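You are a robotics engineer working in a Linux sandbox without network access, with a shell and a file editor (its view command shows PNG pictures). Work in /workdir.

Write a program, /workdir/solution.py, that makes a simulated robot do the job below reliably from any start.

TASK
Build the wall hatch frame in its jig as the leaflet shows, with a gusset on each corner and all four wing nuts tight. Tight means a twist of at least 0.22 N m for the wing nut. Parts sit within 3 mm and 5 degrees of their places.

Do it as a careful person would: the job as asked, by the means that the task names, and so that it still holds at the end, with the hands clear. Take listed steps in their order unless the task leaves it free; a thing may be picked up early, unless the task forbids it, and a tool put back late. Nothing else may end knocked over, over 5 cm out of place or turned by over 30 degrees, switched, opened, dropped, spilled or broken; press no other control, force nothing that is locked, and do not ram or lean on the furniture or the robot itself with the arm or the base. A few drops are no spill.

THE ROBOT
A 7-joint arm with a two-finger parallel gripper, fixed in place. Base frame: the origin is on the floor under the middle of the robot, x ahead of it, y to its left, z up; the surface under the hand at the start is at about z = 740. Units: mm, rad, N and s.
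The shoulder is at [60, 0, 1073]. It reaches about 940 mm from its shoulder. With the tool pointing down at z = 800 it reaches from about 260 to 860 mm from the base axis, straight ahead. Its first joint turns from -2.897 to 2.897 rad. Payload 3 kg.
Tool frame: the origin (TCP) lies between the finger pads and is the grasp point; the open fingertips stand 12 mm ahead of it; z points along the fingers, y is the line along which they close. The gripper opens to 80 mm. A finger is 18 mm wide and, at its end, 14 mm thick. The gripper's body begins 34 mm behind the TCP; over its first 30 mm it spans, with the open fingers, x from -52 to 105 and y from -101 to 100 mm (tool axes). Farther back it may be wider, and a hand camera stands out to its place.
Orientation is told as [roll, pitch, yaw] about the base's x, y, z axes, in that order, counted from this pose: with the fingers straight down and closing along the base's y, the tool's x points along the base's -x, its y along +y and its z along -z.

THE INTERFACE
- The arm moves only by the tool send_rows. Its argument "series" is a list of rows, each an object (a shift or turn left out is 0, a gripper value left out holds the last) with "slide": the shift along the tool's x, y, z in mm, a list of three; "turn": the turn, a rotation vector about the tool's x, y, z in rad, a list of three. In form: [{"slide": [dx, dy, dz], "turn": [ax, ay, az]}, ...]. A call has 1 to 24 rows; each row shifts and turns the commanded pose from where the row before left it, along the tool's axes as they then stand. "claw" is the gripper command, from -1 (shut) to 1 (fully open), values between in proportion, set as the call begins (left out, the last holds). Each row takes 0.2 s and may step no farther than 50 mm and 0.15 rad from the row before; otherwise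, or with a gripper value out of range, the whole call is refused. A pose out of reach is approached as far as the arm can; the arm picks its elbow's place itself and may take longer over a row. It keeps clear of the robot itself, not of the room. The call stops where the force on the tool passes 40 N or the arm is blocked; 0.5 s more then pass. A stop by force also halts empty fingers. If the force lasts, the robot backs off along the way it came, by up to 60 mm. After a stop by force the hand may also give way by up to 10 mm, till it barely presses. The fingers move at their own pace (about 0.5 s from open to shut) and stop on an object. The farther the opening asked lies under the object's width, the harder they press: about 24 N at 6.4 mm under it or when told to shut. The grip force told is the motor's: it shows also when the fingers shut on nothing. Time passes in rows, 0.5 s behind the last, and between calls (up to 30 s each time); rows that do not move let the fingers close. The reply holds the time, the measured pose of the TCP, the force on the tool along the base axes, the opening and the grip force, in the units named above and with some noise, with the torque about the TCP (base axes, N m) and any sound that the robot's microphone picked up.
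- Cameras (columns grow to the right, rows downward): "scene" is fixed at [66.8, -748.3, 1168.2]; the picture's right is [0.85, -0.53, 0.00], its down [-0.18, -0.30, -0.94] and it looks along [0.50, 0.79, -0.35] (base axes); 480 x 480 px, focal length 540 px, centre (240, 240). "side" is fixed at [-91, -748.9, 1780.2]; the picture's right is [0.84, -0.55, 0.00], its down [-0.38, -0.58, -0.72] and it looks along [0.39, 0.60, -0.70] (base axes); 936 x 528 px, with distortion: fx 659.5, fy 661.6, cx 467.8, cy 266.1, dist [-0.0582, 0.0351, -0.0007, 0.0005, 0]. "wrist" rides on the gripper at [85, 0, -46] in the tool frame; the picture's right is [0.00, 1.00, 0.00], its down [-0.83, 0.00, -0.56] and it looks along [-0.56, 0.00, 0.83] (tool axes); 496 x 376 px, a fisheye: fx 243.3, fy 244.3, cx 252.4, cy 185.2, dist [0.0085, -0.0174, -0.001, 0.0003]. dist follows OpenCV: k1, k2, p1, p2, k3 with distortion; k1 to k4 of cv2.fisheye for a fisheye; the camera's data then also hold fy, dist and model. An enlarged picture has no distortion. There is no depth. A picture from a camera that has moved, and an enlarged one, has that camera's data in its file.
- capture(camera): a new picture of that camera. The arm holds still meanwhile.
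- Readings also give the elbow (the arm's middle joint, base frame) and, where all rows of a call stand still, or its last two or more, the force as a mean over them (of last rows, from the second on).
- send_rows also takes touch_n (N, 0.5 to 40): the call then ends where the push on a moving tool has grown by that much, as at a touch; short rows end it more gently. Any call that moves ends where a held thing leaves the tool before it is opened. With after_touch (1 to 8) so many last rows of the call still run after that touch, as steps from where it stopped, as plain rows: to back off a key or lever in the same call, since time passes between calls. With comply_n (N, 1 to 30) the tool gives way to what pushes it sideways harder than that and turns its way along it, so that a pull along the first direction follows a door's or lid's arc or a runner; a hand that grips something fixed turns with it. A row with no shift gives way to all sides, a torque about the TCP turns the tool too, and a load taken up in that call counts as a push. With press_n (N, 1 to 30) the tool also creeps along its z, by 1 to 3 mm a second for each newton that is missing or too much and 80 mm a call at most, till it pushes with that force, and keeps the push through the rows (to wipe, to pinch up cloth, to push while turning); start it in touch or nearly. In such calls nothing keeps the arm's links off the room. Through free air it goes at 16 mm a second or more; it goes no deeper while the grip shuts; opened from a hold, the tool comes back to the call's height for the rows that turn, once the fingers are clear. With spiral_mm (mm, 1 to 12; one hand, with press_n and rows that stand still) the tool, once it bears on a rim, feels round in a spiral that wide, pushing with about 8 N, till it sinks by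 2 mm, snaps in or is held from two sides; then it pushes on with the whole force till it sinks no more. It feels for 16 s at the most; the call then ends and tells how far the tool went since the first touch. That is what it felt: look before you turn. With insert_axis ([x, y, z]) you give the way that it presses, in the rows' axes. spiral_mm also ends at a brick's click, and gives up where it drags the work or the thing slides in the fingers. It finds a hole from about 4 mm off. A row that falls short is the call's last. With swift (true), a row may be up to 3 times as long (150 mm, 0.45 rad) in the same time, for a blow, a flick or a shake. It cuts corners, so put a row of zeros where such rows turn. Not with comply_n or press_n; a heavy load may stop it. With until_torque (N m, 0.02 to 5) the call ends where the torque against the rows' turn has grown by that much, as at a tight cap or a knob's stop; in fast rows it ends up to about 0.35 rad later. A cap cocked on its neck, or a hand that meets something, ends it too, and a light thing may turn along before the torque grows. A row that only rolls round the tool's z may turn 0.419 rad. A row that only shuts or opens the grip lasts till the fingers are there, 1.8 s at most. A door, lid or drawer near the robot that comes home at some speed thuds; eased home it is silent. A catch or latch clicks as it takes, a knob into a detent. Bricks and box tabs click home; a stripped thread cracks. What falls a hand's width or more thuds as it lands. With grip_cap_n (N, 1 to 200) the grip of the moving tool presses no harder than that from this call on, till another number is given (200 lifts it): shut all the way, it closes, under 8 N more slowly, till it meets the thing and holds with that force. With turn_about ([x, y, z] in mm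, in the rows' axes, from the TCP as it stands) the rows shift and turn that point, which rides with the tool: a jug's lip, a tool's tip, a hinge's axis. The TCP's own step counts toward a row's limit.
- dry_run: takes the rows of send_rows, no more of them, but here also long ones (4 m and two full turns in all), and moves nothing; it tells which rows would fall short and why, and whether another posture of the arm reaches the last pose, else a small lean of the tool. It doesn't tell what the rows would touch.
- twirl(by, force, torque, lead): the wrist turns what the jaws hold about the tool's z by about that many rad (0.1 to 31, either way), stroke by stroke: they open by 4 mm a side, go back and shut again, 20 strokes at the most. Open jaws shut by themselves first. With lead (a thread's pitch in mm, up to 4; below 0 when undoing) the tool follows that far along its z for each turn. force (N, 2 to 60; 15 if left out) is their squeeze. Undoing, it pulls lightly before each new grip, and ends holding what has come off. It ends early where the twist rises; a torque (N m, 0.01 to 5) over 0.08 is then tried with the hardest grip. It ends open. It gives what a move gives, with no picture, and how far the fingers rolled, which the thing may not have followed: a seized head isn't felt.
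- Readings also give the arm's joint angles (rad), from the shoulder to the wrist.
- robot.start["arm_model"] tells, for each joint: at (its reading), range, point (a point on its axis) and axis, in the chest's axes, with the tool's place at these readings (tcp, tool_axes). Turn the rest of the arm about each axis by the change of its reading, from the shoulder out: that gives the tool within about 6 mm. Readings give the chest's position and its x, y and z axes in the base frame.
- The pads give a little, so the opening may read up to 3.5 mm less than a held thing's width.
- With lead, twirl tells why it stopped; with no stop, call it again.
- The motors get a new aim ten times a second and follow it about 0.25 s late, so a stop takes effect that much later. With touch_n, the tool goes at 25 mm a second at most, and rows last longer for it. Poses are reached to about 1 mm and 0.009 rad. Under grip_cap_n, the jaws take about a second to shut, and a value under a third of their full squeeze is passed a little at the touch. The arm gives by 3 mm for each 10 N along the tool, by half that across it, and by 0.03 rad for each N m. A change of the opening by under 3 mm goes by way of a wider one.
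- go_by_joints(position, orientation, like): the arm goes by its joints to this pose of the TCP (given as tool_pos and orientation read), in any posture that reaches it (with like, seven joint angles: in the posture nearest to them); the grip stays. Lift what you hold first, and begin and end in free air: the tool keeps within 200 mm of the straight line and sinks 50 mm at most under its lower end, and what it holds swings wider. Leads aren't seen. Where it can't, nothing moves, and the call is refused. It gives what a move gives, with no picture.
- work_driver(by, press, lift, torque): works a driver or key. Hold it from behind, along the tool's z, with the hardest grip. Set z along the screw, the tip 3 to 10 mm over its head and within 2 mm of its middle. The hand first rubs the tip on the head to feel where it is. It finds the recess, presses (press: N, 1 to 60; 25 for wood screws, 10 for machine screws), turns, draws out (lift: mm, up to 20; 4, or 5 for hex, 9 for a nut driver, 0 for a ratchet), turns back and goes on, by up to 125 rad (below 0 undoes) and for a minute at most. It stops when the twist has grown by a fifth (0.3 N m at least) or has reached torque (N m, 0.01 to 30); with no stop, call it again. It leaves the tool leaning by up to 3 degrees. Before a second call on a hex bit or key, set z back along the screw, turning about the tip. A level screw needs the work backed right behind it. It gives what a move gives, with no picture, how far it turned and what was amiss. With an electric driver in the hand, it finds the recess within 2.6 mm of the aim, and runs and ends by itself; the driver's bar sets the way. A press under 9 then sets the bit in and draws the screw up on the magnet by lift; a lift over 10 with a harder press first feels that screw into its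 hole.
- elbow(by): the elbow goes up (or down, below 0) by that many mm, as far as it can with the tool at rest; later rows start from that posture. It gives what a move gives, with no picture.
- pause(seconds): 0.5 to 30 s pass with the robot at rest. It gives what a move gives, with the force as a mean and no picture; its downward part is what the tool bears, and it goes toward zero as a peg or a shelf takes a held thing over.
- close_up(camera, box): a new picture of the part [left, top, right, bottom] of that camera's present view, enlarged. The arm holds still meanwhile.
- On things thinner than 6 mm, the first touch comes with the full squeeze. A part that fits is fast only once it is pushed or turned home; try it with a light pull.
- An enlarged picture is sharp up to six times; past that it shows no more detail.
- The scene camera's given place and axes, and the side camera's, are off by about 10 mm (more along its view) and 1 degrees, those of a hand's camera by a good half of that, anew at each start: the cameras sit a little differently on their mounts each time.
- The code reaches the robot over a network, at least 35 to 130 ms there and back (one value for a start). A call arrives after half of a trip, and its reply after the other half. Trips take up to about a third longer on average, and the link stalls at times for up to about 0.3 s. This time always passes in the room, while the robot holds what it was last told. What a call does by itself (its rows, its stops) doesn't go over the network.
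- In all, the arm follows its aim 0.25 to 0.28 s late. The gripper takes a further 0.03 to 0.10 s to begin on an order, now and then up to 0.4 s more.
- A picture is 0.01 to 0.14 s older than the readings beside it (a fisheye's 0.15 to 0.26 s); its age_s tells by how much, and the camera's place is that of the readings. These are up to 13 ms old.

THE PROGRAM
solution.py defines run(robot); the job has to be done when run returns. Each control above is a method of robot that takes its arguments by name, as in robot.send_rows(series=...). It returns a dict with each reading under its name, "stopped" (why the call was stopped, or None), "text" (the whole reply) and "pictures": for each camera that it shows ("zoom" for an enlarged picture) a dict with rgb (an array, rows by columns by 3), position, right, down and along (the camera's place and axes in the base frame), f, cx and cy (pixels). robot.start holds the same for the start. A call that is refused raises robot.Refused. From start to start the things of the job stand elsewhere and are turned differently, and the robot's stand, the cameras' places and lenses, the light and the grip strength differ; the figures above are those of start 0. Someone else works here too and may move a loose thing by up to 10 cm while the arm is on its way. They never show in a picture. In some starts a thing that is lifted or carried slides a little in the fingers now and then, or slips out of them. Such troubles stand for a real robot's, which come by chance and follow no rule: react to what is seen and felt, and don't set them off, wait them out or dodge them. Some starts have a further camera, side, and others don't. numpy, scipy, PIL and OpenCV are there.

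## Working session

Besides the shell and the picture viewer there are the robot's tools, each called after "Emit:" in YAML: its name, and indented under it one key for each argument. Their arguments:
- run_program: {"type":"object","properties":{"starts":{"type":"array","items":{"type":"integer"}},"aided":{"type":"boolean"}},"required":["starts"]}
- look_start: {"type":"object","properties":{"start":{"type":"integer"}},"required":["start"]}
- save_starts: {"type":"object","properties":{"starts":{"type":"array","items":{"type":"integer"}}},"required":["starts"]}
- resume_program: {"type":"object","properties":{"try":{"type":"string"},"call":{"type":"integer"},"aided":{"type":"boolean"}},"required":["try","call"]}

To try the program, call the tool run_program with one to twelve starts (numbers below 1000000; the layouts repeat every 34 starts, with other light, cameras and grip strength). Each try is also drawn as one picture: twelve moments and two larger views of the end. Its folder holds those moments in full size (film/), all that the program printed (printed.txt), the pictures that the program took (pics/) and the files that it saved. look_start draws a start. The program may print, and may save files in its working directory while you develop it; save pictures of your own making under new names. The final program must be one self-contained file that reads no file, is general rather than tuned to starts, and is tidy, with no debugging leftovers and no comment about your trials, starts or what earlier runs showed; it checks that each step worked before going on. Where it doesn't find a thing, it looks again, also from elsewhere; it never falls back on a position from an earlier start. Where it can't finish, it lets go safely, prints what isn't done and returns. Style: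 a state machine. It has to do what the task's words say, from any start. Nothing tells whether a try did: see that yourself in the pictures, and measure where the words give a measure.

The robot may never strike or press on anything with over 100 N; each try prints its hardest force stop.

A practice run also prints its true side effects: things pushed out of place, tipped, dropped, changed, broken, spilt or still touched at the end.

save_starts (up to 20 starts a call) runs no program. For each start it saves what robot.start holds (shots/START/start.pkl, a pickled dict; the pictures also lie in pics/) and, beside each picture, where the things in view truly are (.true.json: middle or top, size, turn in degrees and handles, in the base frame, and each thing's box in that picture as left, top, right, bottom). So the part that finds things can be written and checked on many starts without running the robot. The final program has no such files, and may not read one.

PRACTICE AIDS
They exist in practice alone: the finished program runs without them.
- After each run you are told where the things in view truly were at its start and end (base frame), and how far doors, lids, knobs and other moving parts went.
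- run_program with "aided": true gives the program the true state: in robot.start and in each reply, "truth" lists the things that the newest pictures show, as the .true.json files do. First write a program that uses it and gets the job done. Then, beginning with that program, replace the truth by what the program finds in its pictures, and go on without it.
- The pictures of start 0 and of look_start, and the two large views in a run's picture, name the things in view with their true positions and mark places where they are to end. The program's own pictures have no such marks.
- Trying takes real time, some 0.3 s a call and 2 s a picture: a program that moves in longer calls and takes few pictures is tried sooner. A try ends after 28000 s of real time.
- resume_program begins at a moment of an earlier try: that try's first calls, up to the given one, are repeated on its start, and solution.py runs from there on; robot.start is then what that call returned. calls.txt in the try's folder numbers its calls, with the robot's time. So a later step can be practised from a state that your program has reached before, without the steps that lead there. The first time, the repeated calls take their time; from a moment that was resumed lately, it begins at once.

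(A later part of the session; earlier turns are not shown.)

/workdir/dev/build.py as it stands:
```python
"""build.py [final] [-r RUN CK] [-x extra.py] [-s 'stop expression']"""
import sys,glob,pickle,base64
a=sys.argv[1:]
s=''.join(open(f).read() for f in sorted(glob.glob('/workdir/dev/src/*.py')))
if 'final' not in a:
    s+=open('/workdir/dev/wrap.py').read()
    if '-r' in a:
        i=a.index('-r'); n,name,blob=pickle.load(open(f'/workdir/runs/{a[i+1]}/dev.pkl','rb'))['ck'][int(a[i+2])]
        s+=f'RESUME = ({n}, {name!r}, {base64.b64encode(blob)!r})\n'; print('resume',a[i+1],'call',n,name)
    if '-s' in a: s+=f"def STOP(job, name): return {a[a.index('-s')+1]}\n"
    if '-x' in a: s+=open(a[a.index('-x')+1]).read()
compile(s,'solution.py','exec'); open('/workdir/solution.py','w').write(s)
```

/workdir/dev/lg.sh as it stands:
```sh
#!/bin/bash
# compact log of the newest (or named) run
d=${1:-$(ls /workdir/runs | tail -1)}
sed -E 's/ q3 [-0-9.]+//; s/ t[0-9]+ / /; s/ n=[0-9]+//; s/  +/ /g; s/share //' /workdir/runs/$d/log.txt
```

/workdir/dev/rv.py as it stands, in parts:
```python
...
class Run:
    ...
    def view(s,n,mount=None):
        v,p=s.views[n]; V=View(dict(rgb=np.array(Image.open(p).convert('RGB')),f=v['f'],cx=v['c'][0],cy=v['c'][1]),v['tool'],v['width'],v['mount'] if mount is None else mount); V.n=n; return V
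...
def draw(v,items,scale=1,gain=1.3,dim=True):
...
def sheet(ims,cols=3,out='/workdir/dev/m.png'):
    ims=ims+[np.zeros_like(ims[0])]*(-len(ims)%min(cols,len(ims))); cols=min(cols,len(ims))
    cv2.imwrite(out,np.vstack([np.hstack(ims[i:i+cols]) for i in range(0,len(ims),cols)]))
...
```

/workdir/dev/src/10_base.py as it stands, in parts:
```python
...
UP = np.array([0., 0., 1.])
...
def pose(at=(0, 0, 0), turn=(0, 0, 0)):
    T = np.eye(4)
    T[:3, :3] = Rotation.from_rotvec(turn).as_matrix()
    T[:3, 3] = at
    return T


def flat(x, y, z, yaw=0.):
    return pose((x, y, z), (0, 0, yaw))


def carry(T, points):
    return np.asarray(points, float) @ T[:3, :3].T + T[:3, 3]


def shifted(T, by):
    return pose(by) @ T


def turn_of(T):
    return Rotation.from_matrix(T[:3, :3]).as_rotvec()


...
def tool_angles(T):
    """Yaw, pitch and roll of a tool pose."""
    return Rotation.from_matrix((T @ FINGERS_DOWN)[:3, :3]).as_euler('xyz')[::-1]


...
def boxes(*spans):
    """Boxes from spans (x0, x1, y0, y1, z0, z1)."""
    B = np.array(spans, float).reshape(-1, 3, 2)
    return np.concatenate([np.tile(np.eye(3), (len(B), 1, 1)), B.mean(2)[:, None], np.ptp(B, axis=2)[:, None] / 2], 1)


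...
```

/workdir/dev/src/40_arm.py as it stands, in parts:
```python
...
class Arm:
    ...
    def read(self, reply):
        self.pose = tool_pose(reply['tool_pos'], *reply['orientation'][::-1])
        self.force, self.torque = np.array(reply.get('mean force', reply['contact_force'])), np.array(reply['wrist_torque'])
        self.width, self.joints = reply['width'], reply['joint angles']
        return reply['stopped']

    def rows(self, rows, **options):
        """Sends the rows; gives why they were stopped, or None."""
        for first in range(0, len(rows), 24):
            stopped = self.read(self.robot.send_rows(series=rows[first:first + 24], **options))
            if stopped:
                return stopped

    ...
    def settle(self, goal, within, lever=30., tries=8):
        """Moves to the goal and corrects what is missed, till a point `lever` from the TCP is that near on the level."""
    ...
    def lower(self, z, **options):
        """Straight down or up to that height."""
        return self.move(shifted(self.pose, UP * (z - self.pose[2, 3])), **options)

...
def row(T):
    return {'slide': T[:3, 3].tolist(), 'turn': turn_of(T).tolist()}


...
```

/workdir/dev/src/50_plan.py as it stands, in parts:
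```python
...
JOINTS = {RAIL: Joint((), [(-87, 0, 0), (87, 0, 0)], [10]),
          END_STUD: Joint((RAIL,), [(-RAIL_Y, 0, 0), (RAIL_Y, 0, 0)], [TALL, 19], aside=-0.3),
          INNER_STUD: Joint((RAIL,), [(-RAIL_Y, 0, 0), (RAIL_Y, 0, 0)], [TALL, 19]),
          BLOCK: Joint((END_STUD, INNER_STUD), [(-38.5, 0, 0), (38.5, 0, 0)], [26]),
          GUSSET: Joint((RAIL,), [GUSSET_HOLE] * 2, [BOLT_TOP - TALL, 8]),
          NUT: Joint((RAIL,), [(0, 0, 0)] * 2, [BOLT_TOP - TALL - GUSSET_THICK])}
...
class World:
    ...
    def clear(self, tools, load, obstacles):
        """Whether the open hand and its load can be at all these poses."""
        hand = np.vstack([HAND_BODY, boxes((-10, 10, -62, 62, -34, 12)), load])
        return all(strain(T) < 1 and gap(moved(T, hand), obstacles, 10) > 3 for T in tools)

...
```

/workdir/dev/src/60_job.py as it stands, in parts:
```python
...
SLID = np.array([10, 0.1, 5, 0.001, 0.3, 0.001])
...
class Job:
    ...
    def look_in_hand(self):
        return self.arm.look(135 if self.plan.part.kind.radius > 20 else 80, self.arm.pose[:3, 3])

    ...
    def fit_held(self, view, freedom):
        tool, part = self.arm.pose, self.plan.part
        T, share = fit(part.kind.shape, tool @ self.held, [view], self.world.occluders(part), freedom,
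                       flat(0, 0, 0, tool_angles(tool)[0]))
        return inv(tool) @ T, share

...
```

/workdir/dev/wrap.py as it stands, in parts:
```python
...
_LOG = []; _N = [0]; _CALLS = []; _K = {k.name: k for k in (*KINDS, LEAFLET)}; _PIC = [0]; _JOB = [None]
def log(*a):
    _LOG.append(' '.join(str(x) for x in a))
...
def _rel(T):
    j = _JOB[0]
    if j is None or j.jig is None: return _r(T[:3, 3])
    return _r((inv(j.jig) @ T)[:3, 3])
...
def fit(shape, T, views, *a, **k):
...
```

View /workdir/dev/m.png

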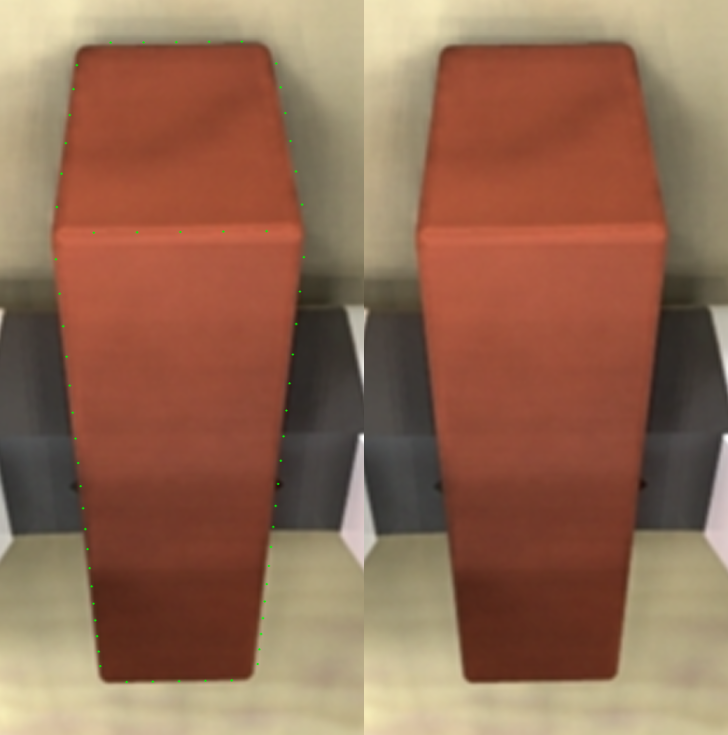

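```bash
cd /workdir/dev; cat > x1.py <<'E'
def TEST(job):
    arm, plan = job.arm, job.plan
    kind = plan.part.kind; rng = np.random.default_rng(1)
    seat = job.world.seat(kind, plan.goal); rimh = JOINTS[kind].rims[0]; out = []
    for k in range(44):
        off = (rng.uniform(-2.5, 2.5), 0) if k % 2 else (rng.uniform(-.5, .5), rng.uniform(-2, 2))
        home = seat @ flat(*off, 0) @ inv(job.held); rim = home[2, 3] + rimh
        arm.settle(shifted(home, UP * (rimh + 3)), 1.0, 38, tries=2)
        st = arm.lower(rim - 5, step=2, touch_n=2.2)
        e = carry(inv(seat) @ arm.pose @ job.held, JOINTS[kind].ends)
        out.append(f'{e[:, 0].mean():.1f} {e[0, 1]:.1f} {e[1, 1]:.1f} z{e[:, 2].mean() - rimh:.1f} {"T" if st else "-"}')
        arm.lower(rim + 3)
    _LOG.clear(); log('\n'.join(sorted(out, key=lambda s: float(s.split()[0]))))
    job.fit_held(job.look_in_hand(), SLID)
E
python3 build.py -r 016_start2 66 -x x1.py; python3 -c "
from PIL import Image
im=Image.open('/workdir/runs/016_start3/film.png'); print(im.size); w,h=im.size; im.crop((0,int(h*.56),w,h)).save('/workdir/dev/m.png')"
```

```text
resume 016_start2 call 184 aim
(1280, 1000)
```

View /workdir/dev/m.png

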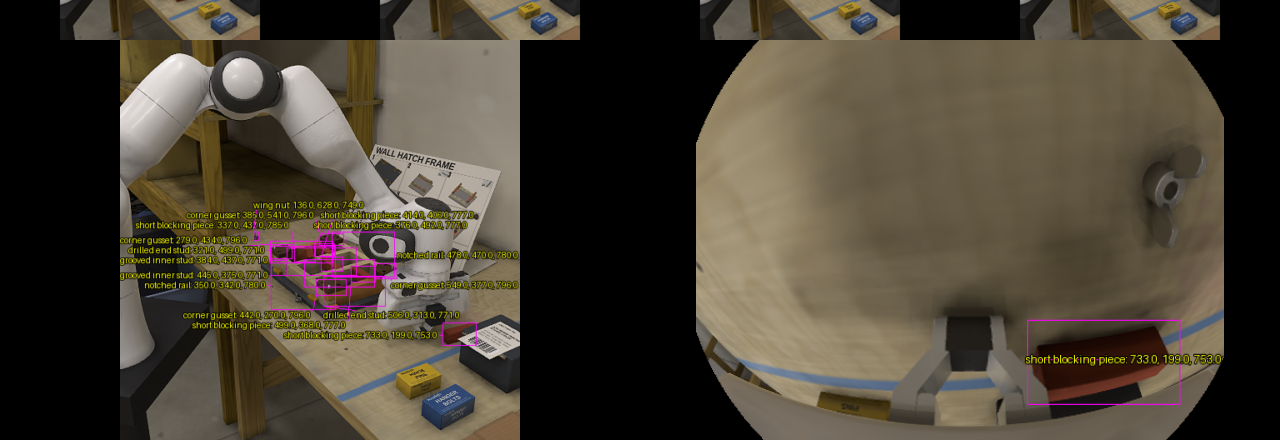

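Emit:
resume_program:
  try: "016_start2"
  call: 184

```text
start 2: the program ran to its end; ended at 482 s after 139 calls; force stops 0; side effects: hf block4 is still touched; picture: runs/017_start2/film.png
truly, at the start (base frame, mm): notched rail middle [311.0, 608.0, 768.0], turned 47.0 degrees; drilled end stud middle [264.0, 714.0, 759.0], turned 43.0 degrees; grooved inner stud middle [590.0, 282.0, 759.0], turned 46.0 degrees; notched rail middle [275.0, 631.0, 768.0], turned 45.0 degrees; drilled end stud middle [244.0, 778.0, 759.0], turned 51.0 degrees; grooved inner stud middle [677.0, 306.0, 759.0], turned 45.0 degrees; short blocking piece middle [694.0, 176.0, 753.0], turned -123.0 degrees; short blocking piece middle [602.0, 125.0, 753.0], turned 10.0 degrees; short blocking piece middle [706.0, 420.0, 753.0], turned 47.0 degrees; short blocking piece middle [841.0, 402.0, 753.0], turned 59.0 degrees; short blocking piece middle [692.0, 263.0, 753.0], turned -136.0 degrees; corner gusset middle [256.0, 434.0, 746.0], turned -23.0 degrees; corner gusset middle [314.0, 364.0, 746.0], turned -51.0 degrees; corner gusset middle [370.0, 316.0, 746.0], turned -36.0 degrees; corner gusset middle [463.0, 263.0, 746.0], turned 35.0 degrees; wing nut middle [164.0, 619.0, 749.0], turned -112.0 degrees
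truly, at the end (base frame, mm): notched rail middle [420.0, 413.0, 780.0], turned 135.0 degrees; drilled end stud middle [391.0, 569.0, 771.0], turned -135.0 degrees; grooved inner stud middle [515.0, 447.0, 771.0], turned 45.0 degrees; notched rail middle [549.0, 541.0, 780.0], turned 135.0 degrees; drilled end stud middle [577.0, 385.0, 771.0], turned 45.0 degrees; grooved inner stud middle [453.0, 507.0, 771.0], turned -135.0 degrees; short blocking piece middle [694.0, 176.0, 753.0], turned -123.0 degrees; short blocking piece middle [484.0, 477.0, 777.0], turned 136.0 degrees; short blocking piece middle [706.0, 420.0, 753.0], turned 47.0 degrees; short blocking piece middle [841.0, 402.0, 753.0], turned 59.0 degrees; short blocking piece middle [448.0, 561.0, 806.0], turned -45.0 degrees; corner gusset middle [256.0, 434.0, 746.0], turned -23.0 degrees; corner gusset middle [314.0, 364.0, 746.0], turned -51.0 degrees; corner gusset middle [370.0, 316.0, 746.0], turned -36.0 degrees; corner gusset middle [463.0, 263.0, 746.0], turned 35.0 degrees; wing nut middle [164.0, 619.0, 749.0], turned -112.0 degrees
calls 323 real 184
```

```bash
cd /workdir/dev; ./lg.sh | paste - - - | column -t -s$'\t'
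```

```text
bash: column: command not found
```

```bash
cd /workdir/dev; ./lg.sh | paste - - - -d'|'
```

```text
-1.8 -0.7 -0.5 z-0.1 T|-1.3 -0.1 0.0 z-0.3 T|-1.2 0.7 0.2 z-0.6 T
-1.2 -1.9 -1.9 z-0.3 T|-0.7 1.2 0.7 z-1.3 T|-0.7 1.2 1.0 z-1.2 T
-0.6 -0.5 -0.7 z-0.8 T|-0.5 0.3 0.4 z-1.3 T|-0.5 -0.4 -0.3 z-1.3 T
-0.5 -0.1 0.1 z-5.2 -|-0.4 -0.6 -0.5 z-1.0 T|-0.3 -0.3 -0.1 z-1.2 T
-0.3 -1.5 -1.5 z-0.3 T|-0.2 1.3 1.4 z-3.0 T|-0.2 -0.1 0.0 z-1.0 T
-0.2 -1.8 -1.6 z0.2 T|-0.2 -1.4 -1.3 z-0.2 T|-0.1 -1.8 -2.3 z-0.1 T
-0.1 1.3 1.3 z-4.1 -|-0.1 0.5 0.5 z-1.2 T|0.0 0.8 0.9 z-1.2 T
-0.0 -1.8 -1.7 z-0.2 T|0.1 -1.0 -0.8 z-0.7 T|0.2 0.1 0.3 z-4.8 -
0.3 -1.0 -1.4 z-0.2 T|0.3 -1.2 -1.0 z-0.9 T|0.3 -0.3 -0.3 z-1.0 T
0.3 1.3 1.3 z-2.5 T|0.4 1.1 1.3 z-5.5 -|0.6 0.7 0.5 z-4.7 -
0.7 -0.4 -0.3 z-5.1 -|0.7 1.1 1.2 z-0.6 T|0.9 0.6 0.1 z-0.9 T
0.9 -0.2 -0.2 z-1.1 T|1.0 -0.6 -0.4 z-5.7 -|1.0 -0.3 -0.1 z-4.7 -
1.5 -0.0 -0.3 z-0.7 T|1.6 0.0 0.1 z-1.2 T|1.7 -0.4 -0.2 z-5.5 -
1.7 0.1 0.6 z-1.4 T|1.8 -0.3 -0.1 z-1.6 T|2.1 -0.2 -0.1 z-0.8 T
2.5 1.3 1.3 z-0.8 T|2.8 0.4 0.6 z-0.5 T| fit block view 323 0.83 moved [-1.80 -.01 .80] [.000 .004 .000] at [-83.46 33.60 41.59] 3.139
```

```bash
cd /workdir/dev; cat > x1.py <<'E'
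def TEST(job):
    arm, plan = job.arm, job.plan
    kind = plan.part.kind; rng = np.random.default_rng(2)
    seat = job.world.seat(kind, plan.goal) @ flat(.6, .4, 0); rimh = JOINTS[kind].rims[0]; out = []
    offs = rng.uniform(-1.6, 1.6, (10, 2))
    for how in ('touch5', 'wiggle', 'spiral'):
        for off in offs:
            home = seat @ flat(*off, 0) @ inv(job.held); rim = home[2, 3] + rimh
            arm.settle(shifted(home, UP * (rimh + 3)), 0.8, 38, tries=2)
            e0 = carry(inv(seat) @ arm.pose @ job.held, JOINTS[kind].ends)
            if how == 'touch5': st = arm.lower(rim - 6, step=2, touch_n=5.5)
            elif how == 'wiggle':
                arm.lower(rim - 4, step=2, touch_n=2.2)
                pts = [np.zeros(3)] + [np.array([np.cos(t), np.sin(t), 0]) * r for t, r in zip(np.arange(12) * 1.05, np.linspace(.8, 2, 12))] + [np.zeros(3)]
                st = arm.rows([row(pose(b - a)) for a, b in zip(pts, pts[1:])], press_n=4)
            else: st = arm.rows([row(np.eye(4))] * 2, press_n=5, spiral_mm=2.5)
            e = carry(inv(seat) @ arm.pose @ job.held, JOINTS[kind].ends)
            txt = f'{how} {e0[:, 0].mean():.1f} {e0[:, 1].mean():.1f} > {e[:, 0].mean():.1f} {e[:, 1].mean():.1f} z{e[0, 2] - rimh:.1f},{e[1, 2] - rimh:.1f} F{arm.force[2]:.1f} M{norm(arm.torque[:2]):.2f}'
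            arm.lower(rim + 3, step=5, comply_n=1.5)
            if how != 'touch5':
                T, sh = fit(kind.shape, arm.pose @ job.held, [job.look_in_hand()], boxes(), np.array([.3, .1, .3, .001, .3, .001]), flat(0, 0, 0, tool_angles(arm.pose)[0]), reaches=(2, 1.2, .8))
                d = inv(arm.pose @ job.held) @ T; txt += f' piv {turn_of(d)[1]:.3f} {sh:.2f}'
                if abs(turn_of(d)[1]) > .03: job.held = inv(arm.pose) @ T
            out.append(txt)
    _LOG.clear(); log('\n'.join(out))
E
python3 build.py -r 016_start2 66 -x x1.py
```

```text
resume 016_start2 call 184 aim
```

Emit:
resume_program:
  try: "016_start2"
  call: 184

```text
start 2: the program ran to its end; ended at 569 s after 134 calls; force stops 0; side effects: hf block4 is still touched; picture: runs/018_start2/film.png
truly, at the start (base frame, mm): notched rail middle [311.0, 608.0, 768.0], turned 47.0 degrees; drilled end stud middle [264.0, 714.0, 759.0], turned 43.0 degrees; grooved inner stud middle [590.0, 282.0, 759.0], turned 46.0 degrees; notched rail middle [275.0, 631.0, 768.0], turned 45.0 degrees; drilled end stud middle [244.0, 778.0, 759.0], turned 51.0 degrees; grooved inner stud middle [677.0, 306.0, 759.0], turned 45.0 degrees; short blocking piece middle [694.0, 176.0, 753.0], turned -123.0 degrees; short blocking piece middle [602.0, 125.0, 753.0], turned 10.0 degrees; short blocking piece middle [706.0, 420.0, 753.0], turned 47.0 degrees; short blocking piece middle [841.0, 402.0, 753.0], turned 59.0 degrees; short blocking piece middle [692.0, 263.0, 753.0], turned -136.0 degrees; corner gusset middle [256.0, 434.0, 746.0], turned -23.0 degrees; corner gusset middle [314.0, 364.0, 746.0], turned -51.0 degrees; corner gusset middle [370.0, 316.0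, 746.0], turned -36.0 degrees; corner gusset middle [463.0, 263.0, 746.0], turned 35.0 degrees; wing nut middle [164.0, 619.0, 749.0], turned -112.0 degrees
truly, at the end (base frame, mm): notched rail middle [420.0, 413.0, 781.0], turned 135.0 degrees; drilled end stud middle [391.0, 569.0, 782.0], turned -135.0 degrees; grooved inner stud middle [515.0, 447.0, 771.0], turned 45.0 degrees; notched rail middle [548.0, 542.0, 781.0], turned 135.0 degrees; drilled end stud middle [577.0, 385.0, 771.0], turned 45.0 degrees; grooved inner stud middle [454.0, 508.0, 771.0], turned -135.0 degrees; short blocking piece middle [694.0, 176.0, 753.0], turned -123.0 degrees; short blocking piece middle [485.0, 477.0, 777.0], turned 135.0 degrees; short blocking piece middle [706.0, 420.0, 753.0], turned 47.0 degrees; short blocking piece middle [841.0, 402.0, 753.0], turned 59.0 degrees; short blocking piece middle [447.0, 563.0, 806.0], turned -46.0 degrees; corner gusset middle [256.0, 434.0, 746.0], turned -23.0 degrees; corner gusset middle [314.0, 364.0, 746.0], turned -51.0 degrees; corner gusset middle [370.0, 316.0, 746.0], turned -36.0 degrees; corner gusset middle [463.0, 263.0, 746.0], turned 35.0 degrees; wing nut middle [164.0, 619.0, 749.0], turned -112.0 degrees
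calls 318 real 424
```

```bash
cd /workdir/dev; ./lg.sh
```

```text
touch5 -1.3 -0.7 > -0.6 -1.8 z-0.3,-0.7 F0.5 M0.06
touch5 0.9 -2.0 > 0.7 -1.8 z-1.3,-1.1 F0.1 M0.01
touch5 -0.2 1.0 > -0.2 0.9 z-0.5,-0.3 F0.0 M0.04
touch5 -0.8 -1.2 > -0.1 -1.4 z-0.7,-1.1 F-0.2 M0.01
touch5 -0.8 0.9 > 1.0 0.7 z-0.4,-0.2 F0.1 M0.04
touch5 0.2 -0.5 > 0.8 -1.1 z-1.5,-1.5 F0.0 M0.05
touch5 -0.6 0.7 > -0.2 0.1 z-1.3,-1.5 F0.3 M0.06
touch5 -0.1 0.1 > -0.8 0.3 z-6.6,-6.6 F-0.1 M0.02
touch5 1.5 0.5 > 1.1 0.3 z-7.2,-7.4 F-0.3 M0.01
touch5 0.1 -1.2 > -0.4 -0.6 z-1.4,-1.2 F0.4 M0.04
wiggle -0.4 -0.9 > -0.8 -0.3 z-19.7,-19.5 F0.2 M0.02 piv 0.005 0.85
wiggle 1.2 -1.3 > 1.2 -1.3 z-13.5,-13.7 F-0.7 M0.01 piv 0.009 0.85
wiggle 0.7 0.8 > 0.3 0.4 z-11.4,-11.2 F-0.3 M0.06 piv 0.007 0.85
wiggle -1.0 -0.9 > -1.2 -1.5 z-6.7,-6.7 F0.4 M0.03 piv 0.009 0.83
wiggle -0.2 0.5 > -0.9 0.0 z-18.1,-17.9 F-0.7 M0.01 piv 0.009 0.84
wiggle -0.2 -0.6 > 0.2 0.1 z-23.8,-23.6 F0.2 M0.00 piv 0.007 0.84
wiggle -0.1 0.9 > -0.8 0.2 z-21.7,-22.1 F-0.8 M0.05 piv 0.009 0.83
wiggle -0.4 0.6 > -0.7 0.5 z-20.5,-20.5 F-1.0 M0.01 piv 0.006 0.84
wiggle 1.2 1.0 > 1.0 0.6 z-19.1,-19.1 F-0.8 M0.02 piv 0.009 0.84
wiggle -0.5 -1.3 > -0.7 -0.9 z-2.9,-2.9 F0.1 M0.03 piv 0.007 0.84
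spiral -0.7 -1.1 > -1.1 1.1 z-26.3,-26.1 F3.1 M0.04 piv 0.008 0.85
spiral 0.8 -1.4 > -0.7 0.7 z-26.4,-26.2 F2.3 M0.02 piv 0.003 0.83
spiral 0.4 0.2 > -0.1 0.2 z-26.4,-25.9 F3.6 M0.14 piv -0.011 0.78
spiral -1.6 -1.1 > -0.9 -0.7 z-7.1,-5.3 F3.5 M0.07 piv -0.000 0.84
spiral -0.2 0.5 > 0.6 -0.4 z-9.7,-8.0 F3.2 M0.06 piv -0.002 0.83
spiral 0.8 -0.8 > 1.0 -1.1 z-10.6,-8.8 F4.1 M0.16 piv -0.015 0.83
spiral -0.7 0.1 > 0.2 -0.4 z-7.7,-5.8 F2.7 M0.07 piv -0.015 0.83
spiral -0.0 -0.2 > 1.2 -0.2 z-12.4,-9.9 F4.0 M0.09 piv -0.017 0.83
spiral 1.5 0.0 > 2.0 -0.4 z-10.1,-7.8 F3.9 M0.07 piv -0.020 0.84
spiral 0.1 -1.5 > 1.3 -0.1 z-13.4,-10.3 F4.3 M0.12 piv -0.027 0.86
```

```bash
cd /workdir/dev; cat > x1.py <<'E'
def TEST(job):
    arm, plan = job.arm, job.plan
    kind = plan.part.kind; seat = job.world.seat(kind, plan.goal); home = seat @ inv(job.held)
    log('home', _rel(home))
    arm.settle(shifted(home, UP * 10), 0.5, 8)
    arm.lower(home[2, 3] - 2, step=2, touch_n=2.5); job.look_in_hand()
    arm.rows([row(np.eye(4))] * 4, press_n=3)
    for k in range(2):
        arm.rows([row(pose(turn=(0, 0, .3)))] * 4, press_n=3)
    job.look_in_hand()
    arm.rows([row(pose((0, 0, -.7)))] * 3, touch_n=3)
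    arm.read(arm.robot.twirl(by=6.3, lead=1.0, force=15)); job.look_in_hand()
    arm.read(arm.robot.twirl(by=20, lead=1.0, force=15, torque=0.3)); job.look_in_hand()
E
python3 build.py -r 016_start1 134 -x x1.py
```

```text
resume 016_start1 call 313 enter
```

Emit:
resume_program:
  try: "016_start1"
  call: 313

```text
start 1: the program ran to its end; ended at 616 s after 13 calls; force stops 0; side effects: none; picture: runs/019_start1/film.png
truly, at the start (base frame, mm): notched rail middle [230.0, 570.0, 768.0], turned 42.0 degrees; drilled end stud middle [182.0, 683.0, 759.0], turned 45.0 degrees; grooved inner stud middle [741.0, 434.0, 759.0], turned 53.0 degrees; notched rail middle [192.0, 604.0, 768.0], turned 49.0 degrees; drilled end stud middle [174.0, 760.0, 759.0], turned -142.0 degrees; grooved inner stud middle [554.0, 345.0, 759.0], turned 54.0 degrees; short blocking piece middle [500.0, 116.0, 753.0], turned -117.0 degrees; short blocking piece middle [335.0, 201.0, 753.0], turned 132.0 degrees; short blocking piece middle [614.0, 260.0, 753.0], turned -147.0 degrees; short blocking piece middle [445.0, 179.0, 753.0], turned -18.0 degrees; short blocking piece middle [682.0, 224.0, 753.0], turned -160.0 degrees; corner gusset middle [254.0, 357.0, 746.0], turned 33.0 degrees; corner gusset middle [69.0, 453.0, 746.0], turned -110.0 degrees; corner gusset middle [286.0, 280.0, 746.0], turned -41.0 degrees; corner gusset middle [158.0, 401.0, 746.0], turned 145.0 degrees; wing nut middle [16.0, 575.0, 749.0], turned 37.0 degrees
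truly, at the end (base frame, mm): notched rail middle [314.0, 378.0, 780.0], turned 135.0 degrees; drilled end stud middle [286.0, 534.0, 771.0], turned -135.0 degrees; grooved inner stud middle [409.0, 411.0, 771.0], turned 45.0 degrees; notched rail middle [442.0, 506.0, 780.0], turned 135.0 degrees; drilled end stud middle [471.0, 349.0, 771.0], turned 45.0 degrees; grooved inner stud middle [347.0, 472.0, 771.0], turned -135.0 degrees; short blocking piece middle [378.0, 442.0, 777.0], turned -45.0 degrees; short blocking piece middle [293.0, 479.0, 777.0], turned 135.0 degrees; short blocking piece middle [340.0, 527.0, 777.0], turned -45.0 degrees; short blocking piece middle [463.0, 404.0, 777.0], turned -45.0 degrees; short blocking piece middle [682.0, 224.0, 753.0], turned -160.0 degrees; corner gusset middle [405.0, 307.0, 796.0], turned 45.0 degrees; corner gusset middle [350.0, 576.0, 796.0], turned -134.0 degrees; corner gusset middle [243.0, 470.0, 796.0], turned -45.0 degrees; corner gusset middle [512.0, 413.0, 796.0], turned 135.0 degrees; wing nut middle [16.0, 575.0, 749.0], turned 37.0 degrees
calls 326 real 263
```

```bash
cd /workdir/dev; ./lg.sh; python3 - <<'E'
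from rv import *
import os
A=Run(sorted(os.listdir('/workdir/runs'))[-1])
sheet([cv2.resize(draw(A.view(n),[],dim=False),None,fx=.7,fy=.7) for n in A.views],4)
E
```

```text
home [-131.0 90.5 64.3]
 314 [-129.9 90.5 74.6] o[.002 -.002 2.353] F[-.1 .2 -.3] M[.00 .00 -.01] w13.1 
 315 [-130.8 90.9 74.5] o[.000 .007 2.362] F[-.0 -.3 -.2] M[.00 .02 .00] w13.1 
 316 touch_n=2.5 [-130.7 91.5 71.4] o[.000 .007 2.362] F[.0 -.4 -.6] M[-.02 -.01 -.01] w13.1 row 4: TOUCH 
 318 press_n=3 [-131.1 91.4 71.4] o[.000 .007 2.362] F[.5 -.1 2.4] M[-.02 -.02 -.02] w13.1 
 319 press_n=3 [-131.3 90.8 70.0] o[-.005 -.002 1.157] F[-1.1 .1 3.2] M[-.05 .04 -.01] w13.1 
 320 press_n=3 [-131.4 90.8 69.7] o[-.000 -.001 -.042] F[-1.0 2.5 2.5] M[.02 -.03 -.01] w13.1 
 322 touch_n=3 [-131.3 90.1 70.2] o[-.000 -.000 -.040] F[-1.4 2.0 -.2] M[.05 .01 .02] w13.1 
 323 twirl by=6.3 lead=1.0 force=15 [-130.7 90.0 69.2] o[.001 .003 -.059] F[-.2 .2 .1] M[.01 .01 .00] w42.7 {'fingers rolled': 6.301, 'strokes': 3}
 325 twirl by=20 lead=1.0 force=15 torque=0.3 [-129.9 89.7 66.7] o[.011 .003 -.235] F[-.0 .3 .1] M[-.02 -.01 .00] w41.5 {'fingers rolled': 15.882, 'strokes': 6}
```

View /workdir/dev/m.png

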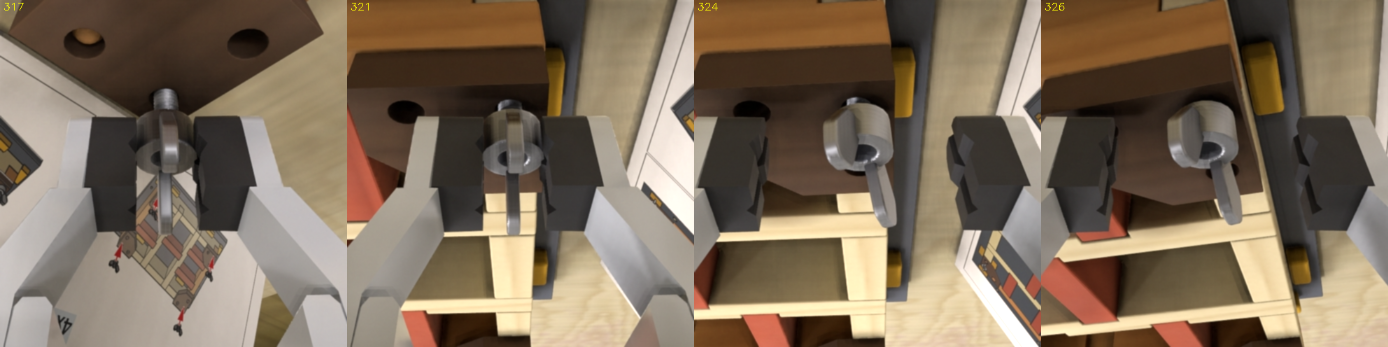

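```bash
cd /workdir/dev; wc -l src/*; cat src/10_base.py src/20_shapes.py src/25_hand.py
```

```text
  120 src/10_base.py
  153 src/20_shapes.py
   12 src/25_hand.py
  192 src/30_vision.py
  125 src/32_parts.py
  112 src/40_arm.py
  201 src/50_plan.py
  179 src/60_job.py
 1094 total
"""Builds the wall hatch frame in its jig.  Lengths are in mm, angles in rad; poses are 4 x 4 matrices."""
import itertools

import cv2
import numpy as np
from numpy.linalg import inv, norm
from scipy.spatial.transform import Rotation

PI = np.pi
UP = np.array([0., 0., 1.])
SIGNS = (-1, 1)


# ---------------------------------------------------------------- poses

def pose(at=(0, 0, 0), turn=(0, 0, 0)):
    T = np.eye(4)
    T[:3, :3] = Rotation.from_rotvec(turn).as_matrix()
    T[:3, 3] = at
    return T


def flat(x, y, z, yaw=0.):
    return pose((x, y, z), (0, 0, yaw))


def carry(T, points):
    return np.asarray(points, float) @ T[:3, :3].T + T[:3, 3]


def shifted(T, by):
    return pose(by) @ T


def turn_of(T):
    return Rotation.from_matrix(T[:3, :3]).as_rotvec()


def yaw_of(T):
    return np.arctan2(T[1, 0], T[0, 0])


def wrap(angle, period=2 * PI):
    return (angle + period / 2) % period - period / 2


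def unit(v):
    return v / (norm(v, axis=-1, keepdims=True) + 1e-12)


FINGERS_DOWN = np.diag([-1., 1., -1., 1.])


def tool_pose(at, yaw, pitch=0., roll=0.):
    T = pose(at)
    T[:3, :3] = Rotation.from_euler('xyz', [roll, pitch, yaw]).as_matrix()
    return T @ FINGERS_DOWN


def tool_angles(T):
    """Yaw, pitch and roll of a tool pose."""
    return Rotation.from_matrix((T @ FINGERS_DOWN)[:3, :3]).as_euler('xyz')[::-1]


def robust_step(J, r, weight, scale, sigma, offset=0.):
    """Least-squares step that cancels the residuals r; those far beyond `scale` count little.
    The unknowns, now at `offset`, are expected within `sigma` of zero."""
    prior = 1 / np.square(sigma)
    x = np.zeros(J.shape[1])
    for _ in range(5):
        w = weight / (1 + ((r + J @ x) / scale) ** 2)
        x = -np.linalg.solve(J.T @ (J * w[:, None]) + np.diag(prior), J.T @ (w * r) + prior * offset)
    return x


# ---------------------------------------------------------------- boxes: rows are three axes, centre, half sizes

def boxes(*spans):
    """Boxes from spans (x0, x1, y0, y1, z0, z1)."""
    B = np.array(spans, float).reshape(-1, 3, 2)
    return np.concatenate([np.tile(np.eye(3), (len(B), 1, 1)), B.mean(2)[:, None], np.ptp(B, axis=2)[:, None] / 2], 1)


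def moved(T, B):
    out = B.copy()
    out[:, :4] = B[:, :4] @ T[:3, :3].T
    out[:, 3] += T[:3, 3]
    return out


def corners(B):
    signs = np.array(list(itertools.product(SIGNS, repeat=3)))
    return (B[:, None, 3] + (signs * B[:, None, 4]) @ B[:, :3]).reshape(-1, 3)


def gap(A, B, far=40.):
    """Least distance between two sets of boxes by separating axes, up to `far`; below zero they overlap."""
    apart = A[:, None, 3] - B[None, :, 3]
    near = (abs(np.einsum('abj,bij->abi', apart, B[:, :3])) - B[None, :, 4]).max(2) - norm(A[:, None, 4], axis=2) < far
    i, j = np.nonzero(near)
    if not len(i):
        return far
    a, b = A[i], B[j]
    cross = np.cross(a[:, :3, None], b[:, None, :3] + 1e-6 * np.array([1, 2, 3])).reshape(-1, 9, 3)
    axes = np.concatenate([a[:, :3], b[:, :3], unit(cross)], 1)
    spans = sum(abs(axes @ c[:, :3].transpose(0, 2, 1)) @ c[:, 4, :, None] for c in (a, b))
    return min(far, (abs(axes @ apart[i, j, :, None]) - spans).max(1).min())


def hidden(B, eye, points):
    """Which of the points the boxes hide from the eye."""
    if not len(B) or not len(points):
        return np.zeros(len(points), bool)
    length = norm(eye - points, axis=1, keepdims=True)
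    axes = B[:, :3].reshape(-1, 3).T
    way = ((eye - points) / length @ axes).reshape(len(points), -1, 3)
    way[abs(way) < 1e-9] = 1e-9
    middle = ((B[:, :3] @ B[:, 3, :, None])[..., 0] - (points @ axes).reshape(way.shape)) / way
    half = B[:, 4] / abs(way)
    return (np.minimum((middle + half).min(2), length) - np.maximum((middle - half).max(2), 1.5) > 0.6).any(1)


# ---------------------------------------------------------------- shapes

class Shape:
    """A thing's edges as sample points (place, direction, the two faces' normals, rounding, convex or not),
    its upright round posts, and boxes that fill it."""

    def __init__(self, pitch=4.):
        self.pitch = pitch
        self.edges = np.zeros((0, 14))
        self.posts = []
        self.solid = boxes()

    def edge(self, a, b, face1, face2, rounding=0., convex=True):
        length = norm(b - a)
        n = min(30, max(2, round(length / self.pitch)))
        margin = min(1.5 / length, 0.2)
        rows = [np.r_[a + (b - a) * f, (b - a) / length, face1, face2, rounding, convex]
                for f in margin + (1 - 2 * margin) * (np.arange(n) + .5) / n]
        self.edges = np.vstack([self.edges, rows])

    def ring(self, x, y, z, radius, facing=1, n=12):
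        for t in np.arange(n) * 2 * PI / n:
            c, s = np.cos(t), np.sin(t)
            row = np.r_[x + radius * c, y + radius * s, z, -s, c, 0, UP * facing, UP * facing, 0, 1]
            self.edges = np.vstack([self.edges, row])
        return self

    def post(self, x, y, radius, z0, z1, n=8):
        self.posts.append((x, y, radius, z0, z1))
        return self.ring(x, y, z1, radius, n=n)

    def prism(self, outline, through, rounding=0.2):
        """A convex outline swept along the vector `through`."""
        outline, through = np.array(outline, float), np.array(through, float)
        ends = np.roll(outline, -1, 0)
        sides = unit(np.cross(ends - outline, through))
        sides *= np.sign(sides[0] @ (outline[0] - outline.mean(0)))
        for a, b, side, before in zip(outline, ends, sides, np.roll(sides, 1, 0)):
            self.edge(a, b, -unit(through), side, rounding)
            self.edge(a + through, b + through, unit(through), side, rounding)
            if side @ before < 0.8 and norm(through) > 5:
                self.edge(a, a + through, side, before, rounding)
        return self

    def block(self, span, cuts=(), rounding=0.8):
        """A box with boxes cut out of it."""
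        B = np.array([span, *cuts], float).reshape(-1, 3, 2)
        grid = [np.unique(B[:, k]) for k in range(3)]
        middles = np.stack(np.meshgrid(*[(g[1:] + g[:-1]) / 2 for g in grid], indexing='ij'), -1)
        full = np.ones(middles.shape[:3], bool)
        for cut in B[1:]:
            full &= ~((middles > cut[:, 0]) & (middles < cut[:, 1])).all(-1)
        for j, k in np.ndindex(full.shape[1:]):
            for filled, i0, i1 in runs(full[:, j, k]):
                if filled:
                    self.fill((*grid[0][[i0, i1]], *grid[1][j:j + 2], *grid[2][k:k + 2]))
        E = np.eye(3)
        for w in range(3):
            u, v = (w + 1) % 3, (w + 2) % 3
            cells = np.pad(full, 1).transpose(w, u, v)[1:-1]
            for i, j in np.ndindex(len(grid[u]), len(grid[v])):
                for around, m0, m1 in runs(map(tuple, cells[:, i:i + 2, j:j + 2].reshape(-1, 4))):
                    if sum(around) in (1, 3):
                        convex = sum(around) == 1
                        a, b = divmod(around.index(convex), 2)
                        base, out = E[u] * grid[u][i] + E[v] * grid[v][j], 1 if convex else -1
                        self.edge(base + E[w] * grid[w][m0], base + E[w] * grid[w][m1], E[u] * (1 - 2 * a) * out,
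                                  E[v] * (1 - 2 * b) * out, rounding * convex, convex)
        return self

    def fill(self, *spans):
        self.solid = np.vstack([self.solid, boxes(*spans)])
        return self

    def outline(self, eye):
        """Points and directions of the edges that face the eye, and which of them are silhouettes."""
        P, along, face1, face2, rounding, convex = np.split(self.edges, [3, 6, 9, 12, 13], 1)
        sight = unit(eye - P)
        facing = np.sort([(sight * face1).sum(1), (sight * face2).sum(1)], 0)
        shown = np.where(convex[:, 0] > 0, facing[1], facing[0]) > 0.1
        rim, between = facing[0] <= 0, face1 + face2
        grazing = unit(np.cross(along, sight))
        grazing *= np.sign((grazing * between).sum(1, keepdims=True))
        P = P + rounding * (np.where(rim[:, None], grazing, unit(between)) - between)
        found = [np.c_[P, along, rim][shown]]
        for x, y, radius, z0, z1 in self.posts:
            side = radius * unit(np.array([y - eye[1], eye[0] - x, 0]))
            found += [[np.r_[s * side + (x, y, z), UP, 1] for s in SIGNS for z in np.arange(z0 + 1, z1, 2.5)]]
        found = np.vstack(found)
        found = found[~hidden(self.solid, eye, found[:, :3])]
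        return found[:, :3], found[:, 3:6], found[:, 6] > 0


def runs(values):
    """Each run of equal values, with its first index and the one past its last."""
    start = 0
    for value, group in itertools.groupby(values):
        end = start + len(list(group))
        yield value, start, end
        start = end


PLATE, HALF, TALL = 12., 9.5, 38.            # the plate's thickness; half width and height of the frame's timber
RAIL_Y, END_X, INNER_X, GROOVE_Y, DOWEL_X = 90.5, 130.5, 43.5, 33.9, 104.5
BOLT_TOP, GUSSET_THICK = 57., 12.
GUSSET_HOLE = np.array([-15.5, -15.5, 0.])
CLEATS = np.array([(a * x, b * y, dx, dy) for a in SIGNS for b in SIGNS
                   for x, y, dx, dy in ((87, 74.5, 16, 6), (87, 106.5, 16, 6), (147.5, 90.5, 7, 12))])


def jig_shape():
    """Its origin is the middle of the plate's top."""
    shape = Shape(6).block((-160, 160, -120, 120, -PLATE, 0), rounding=0.5)
    for x, y, dx, dy in CLEATS:
        shape.block((x - dx, x + dx, y - dy, y + dy, 0, 10), rounding=1.8)
    return shape


def rail_shape():
    shape = Shape().block((-140, 140, -HALF, HALF, 0, TALL),
                          [(s * x - 10, s * x + 10, -HALF, HALF, 19, TALL) for s in SIGNS for x in (INNER_X, 130)])
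    for s in SIGNS:
        shape.post(s * END_X, 0, 2.9, 21, BOLT_TOP).post(s * DOWEL_X, 0, 4, TALL, 46)
    return shape


def stud_shape(grooves, holes=()):
    """Grooves are given as their x and the side they are on."""
    shape = Shape().block((-100, 100, -HALF, HALF, 0, TALL),
                          [(s * 90 - 10, s * 90 + 10, -HALF, HALF, 0, 19) for s in SIGNS]
                          + [(x - 10, x + 10, *sorted((side * 4.5, side * HALF)), 12, TALL) for x, side in grooves])
    for x in holes:
        shape.ring(x, 0, TALL, 3.9).ring(x, 0, 19, 3.9, -1)
    return shape


def gusset_shape():
    outline = (-25, -25), (24.5, -25), (24.5, 2), (2, 24.5), (-25, 24.5)
    shape = Shape().prism([(x, y, 0) for x, y in outline], UP * GUSSET_THICK)
    for x, y, radius in (*GUSSET_HOLE[:2], 3.8), (10.5, -15.5, 4.7), (-15.5, 10.5, 4.7):
        shape.ring(x, y, GUSSET_THICK, radius).ring(x, y, 0, radius, -1)
    return shape.fill((-24.5, 24, -24.5, 2, 0, 12), (-24.5, 2, -24.5, 24, 0, 12), (0, 13, 0, 13, 0, 12))


def nut_shape():
    shape = Shape(2.5).post(0, 0, 6.8, 0, 9, 24).ring(0, 0, 9, 3.4, n=20)
    for s in SIGNS:
        wing = (6.5, 4), (10, 5), (16, 11.5), (16.5, 15), (14.5, 18), (9.5, 18), (5, 9)
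        shape.prism([(s * x, -1.5, z) for x, z in wing], (0, 3, 0))
        shape.fill((*sorted((s * 8.5, s * 15)), -1.3, 1.3, 10, 17))
    return shape.fill((-5, 5, -4.5, 4.5, 0, 8.5))


def finger_boxes(width):
    """The fingers in the tool frame; they grow thicker toward the hand."""
    steps = (9, 14, -6, 12), (9, 18, -12, -6), (10.5, 22, -18, -12), (10.5, 26, -34, -18)
    return boxes(*[(-x, x, *sorted((s * width / 2, s * (width / 2 + thick))), z0, z1)
                   for s in SIGNS for x, thick, z0, z1 in steps])


HAND_BODY = boxes((-22, 22, -93, 93, -42, -34), (-32, 32, -101, 101, -100, -40), (-53, -28, -35, 35, -100, -45),
                  (28, 111, -18, 18, -100, -38), (-60, 60, -60, 60, -290, -100))
PALM = boxes((-22, 22, -93, 93, -42, -34), (-32, 32, -101, 101, -100, -42))          # what the hand camera sees of it
```

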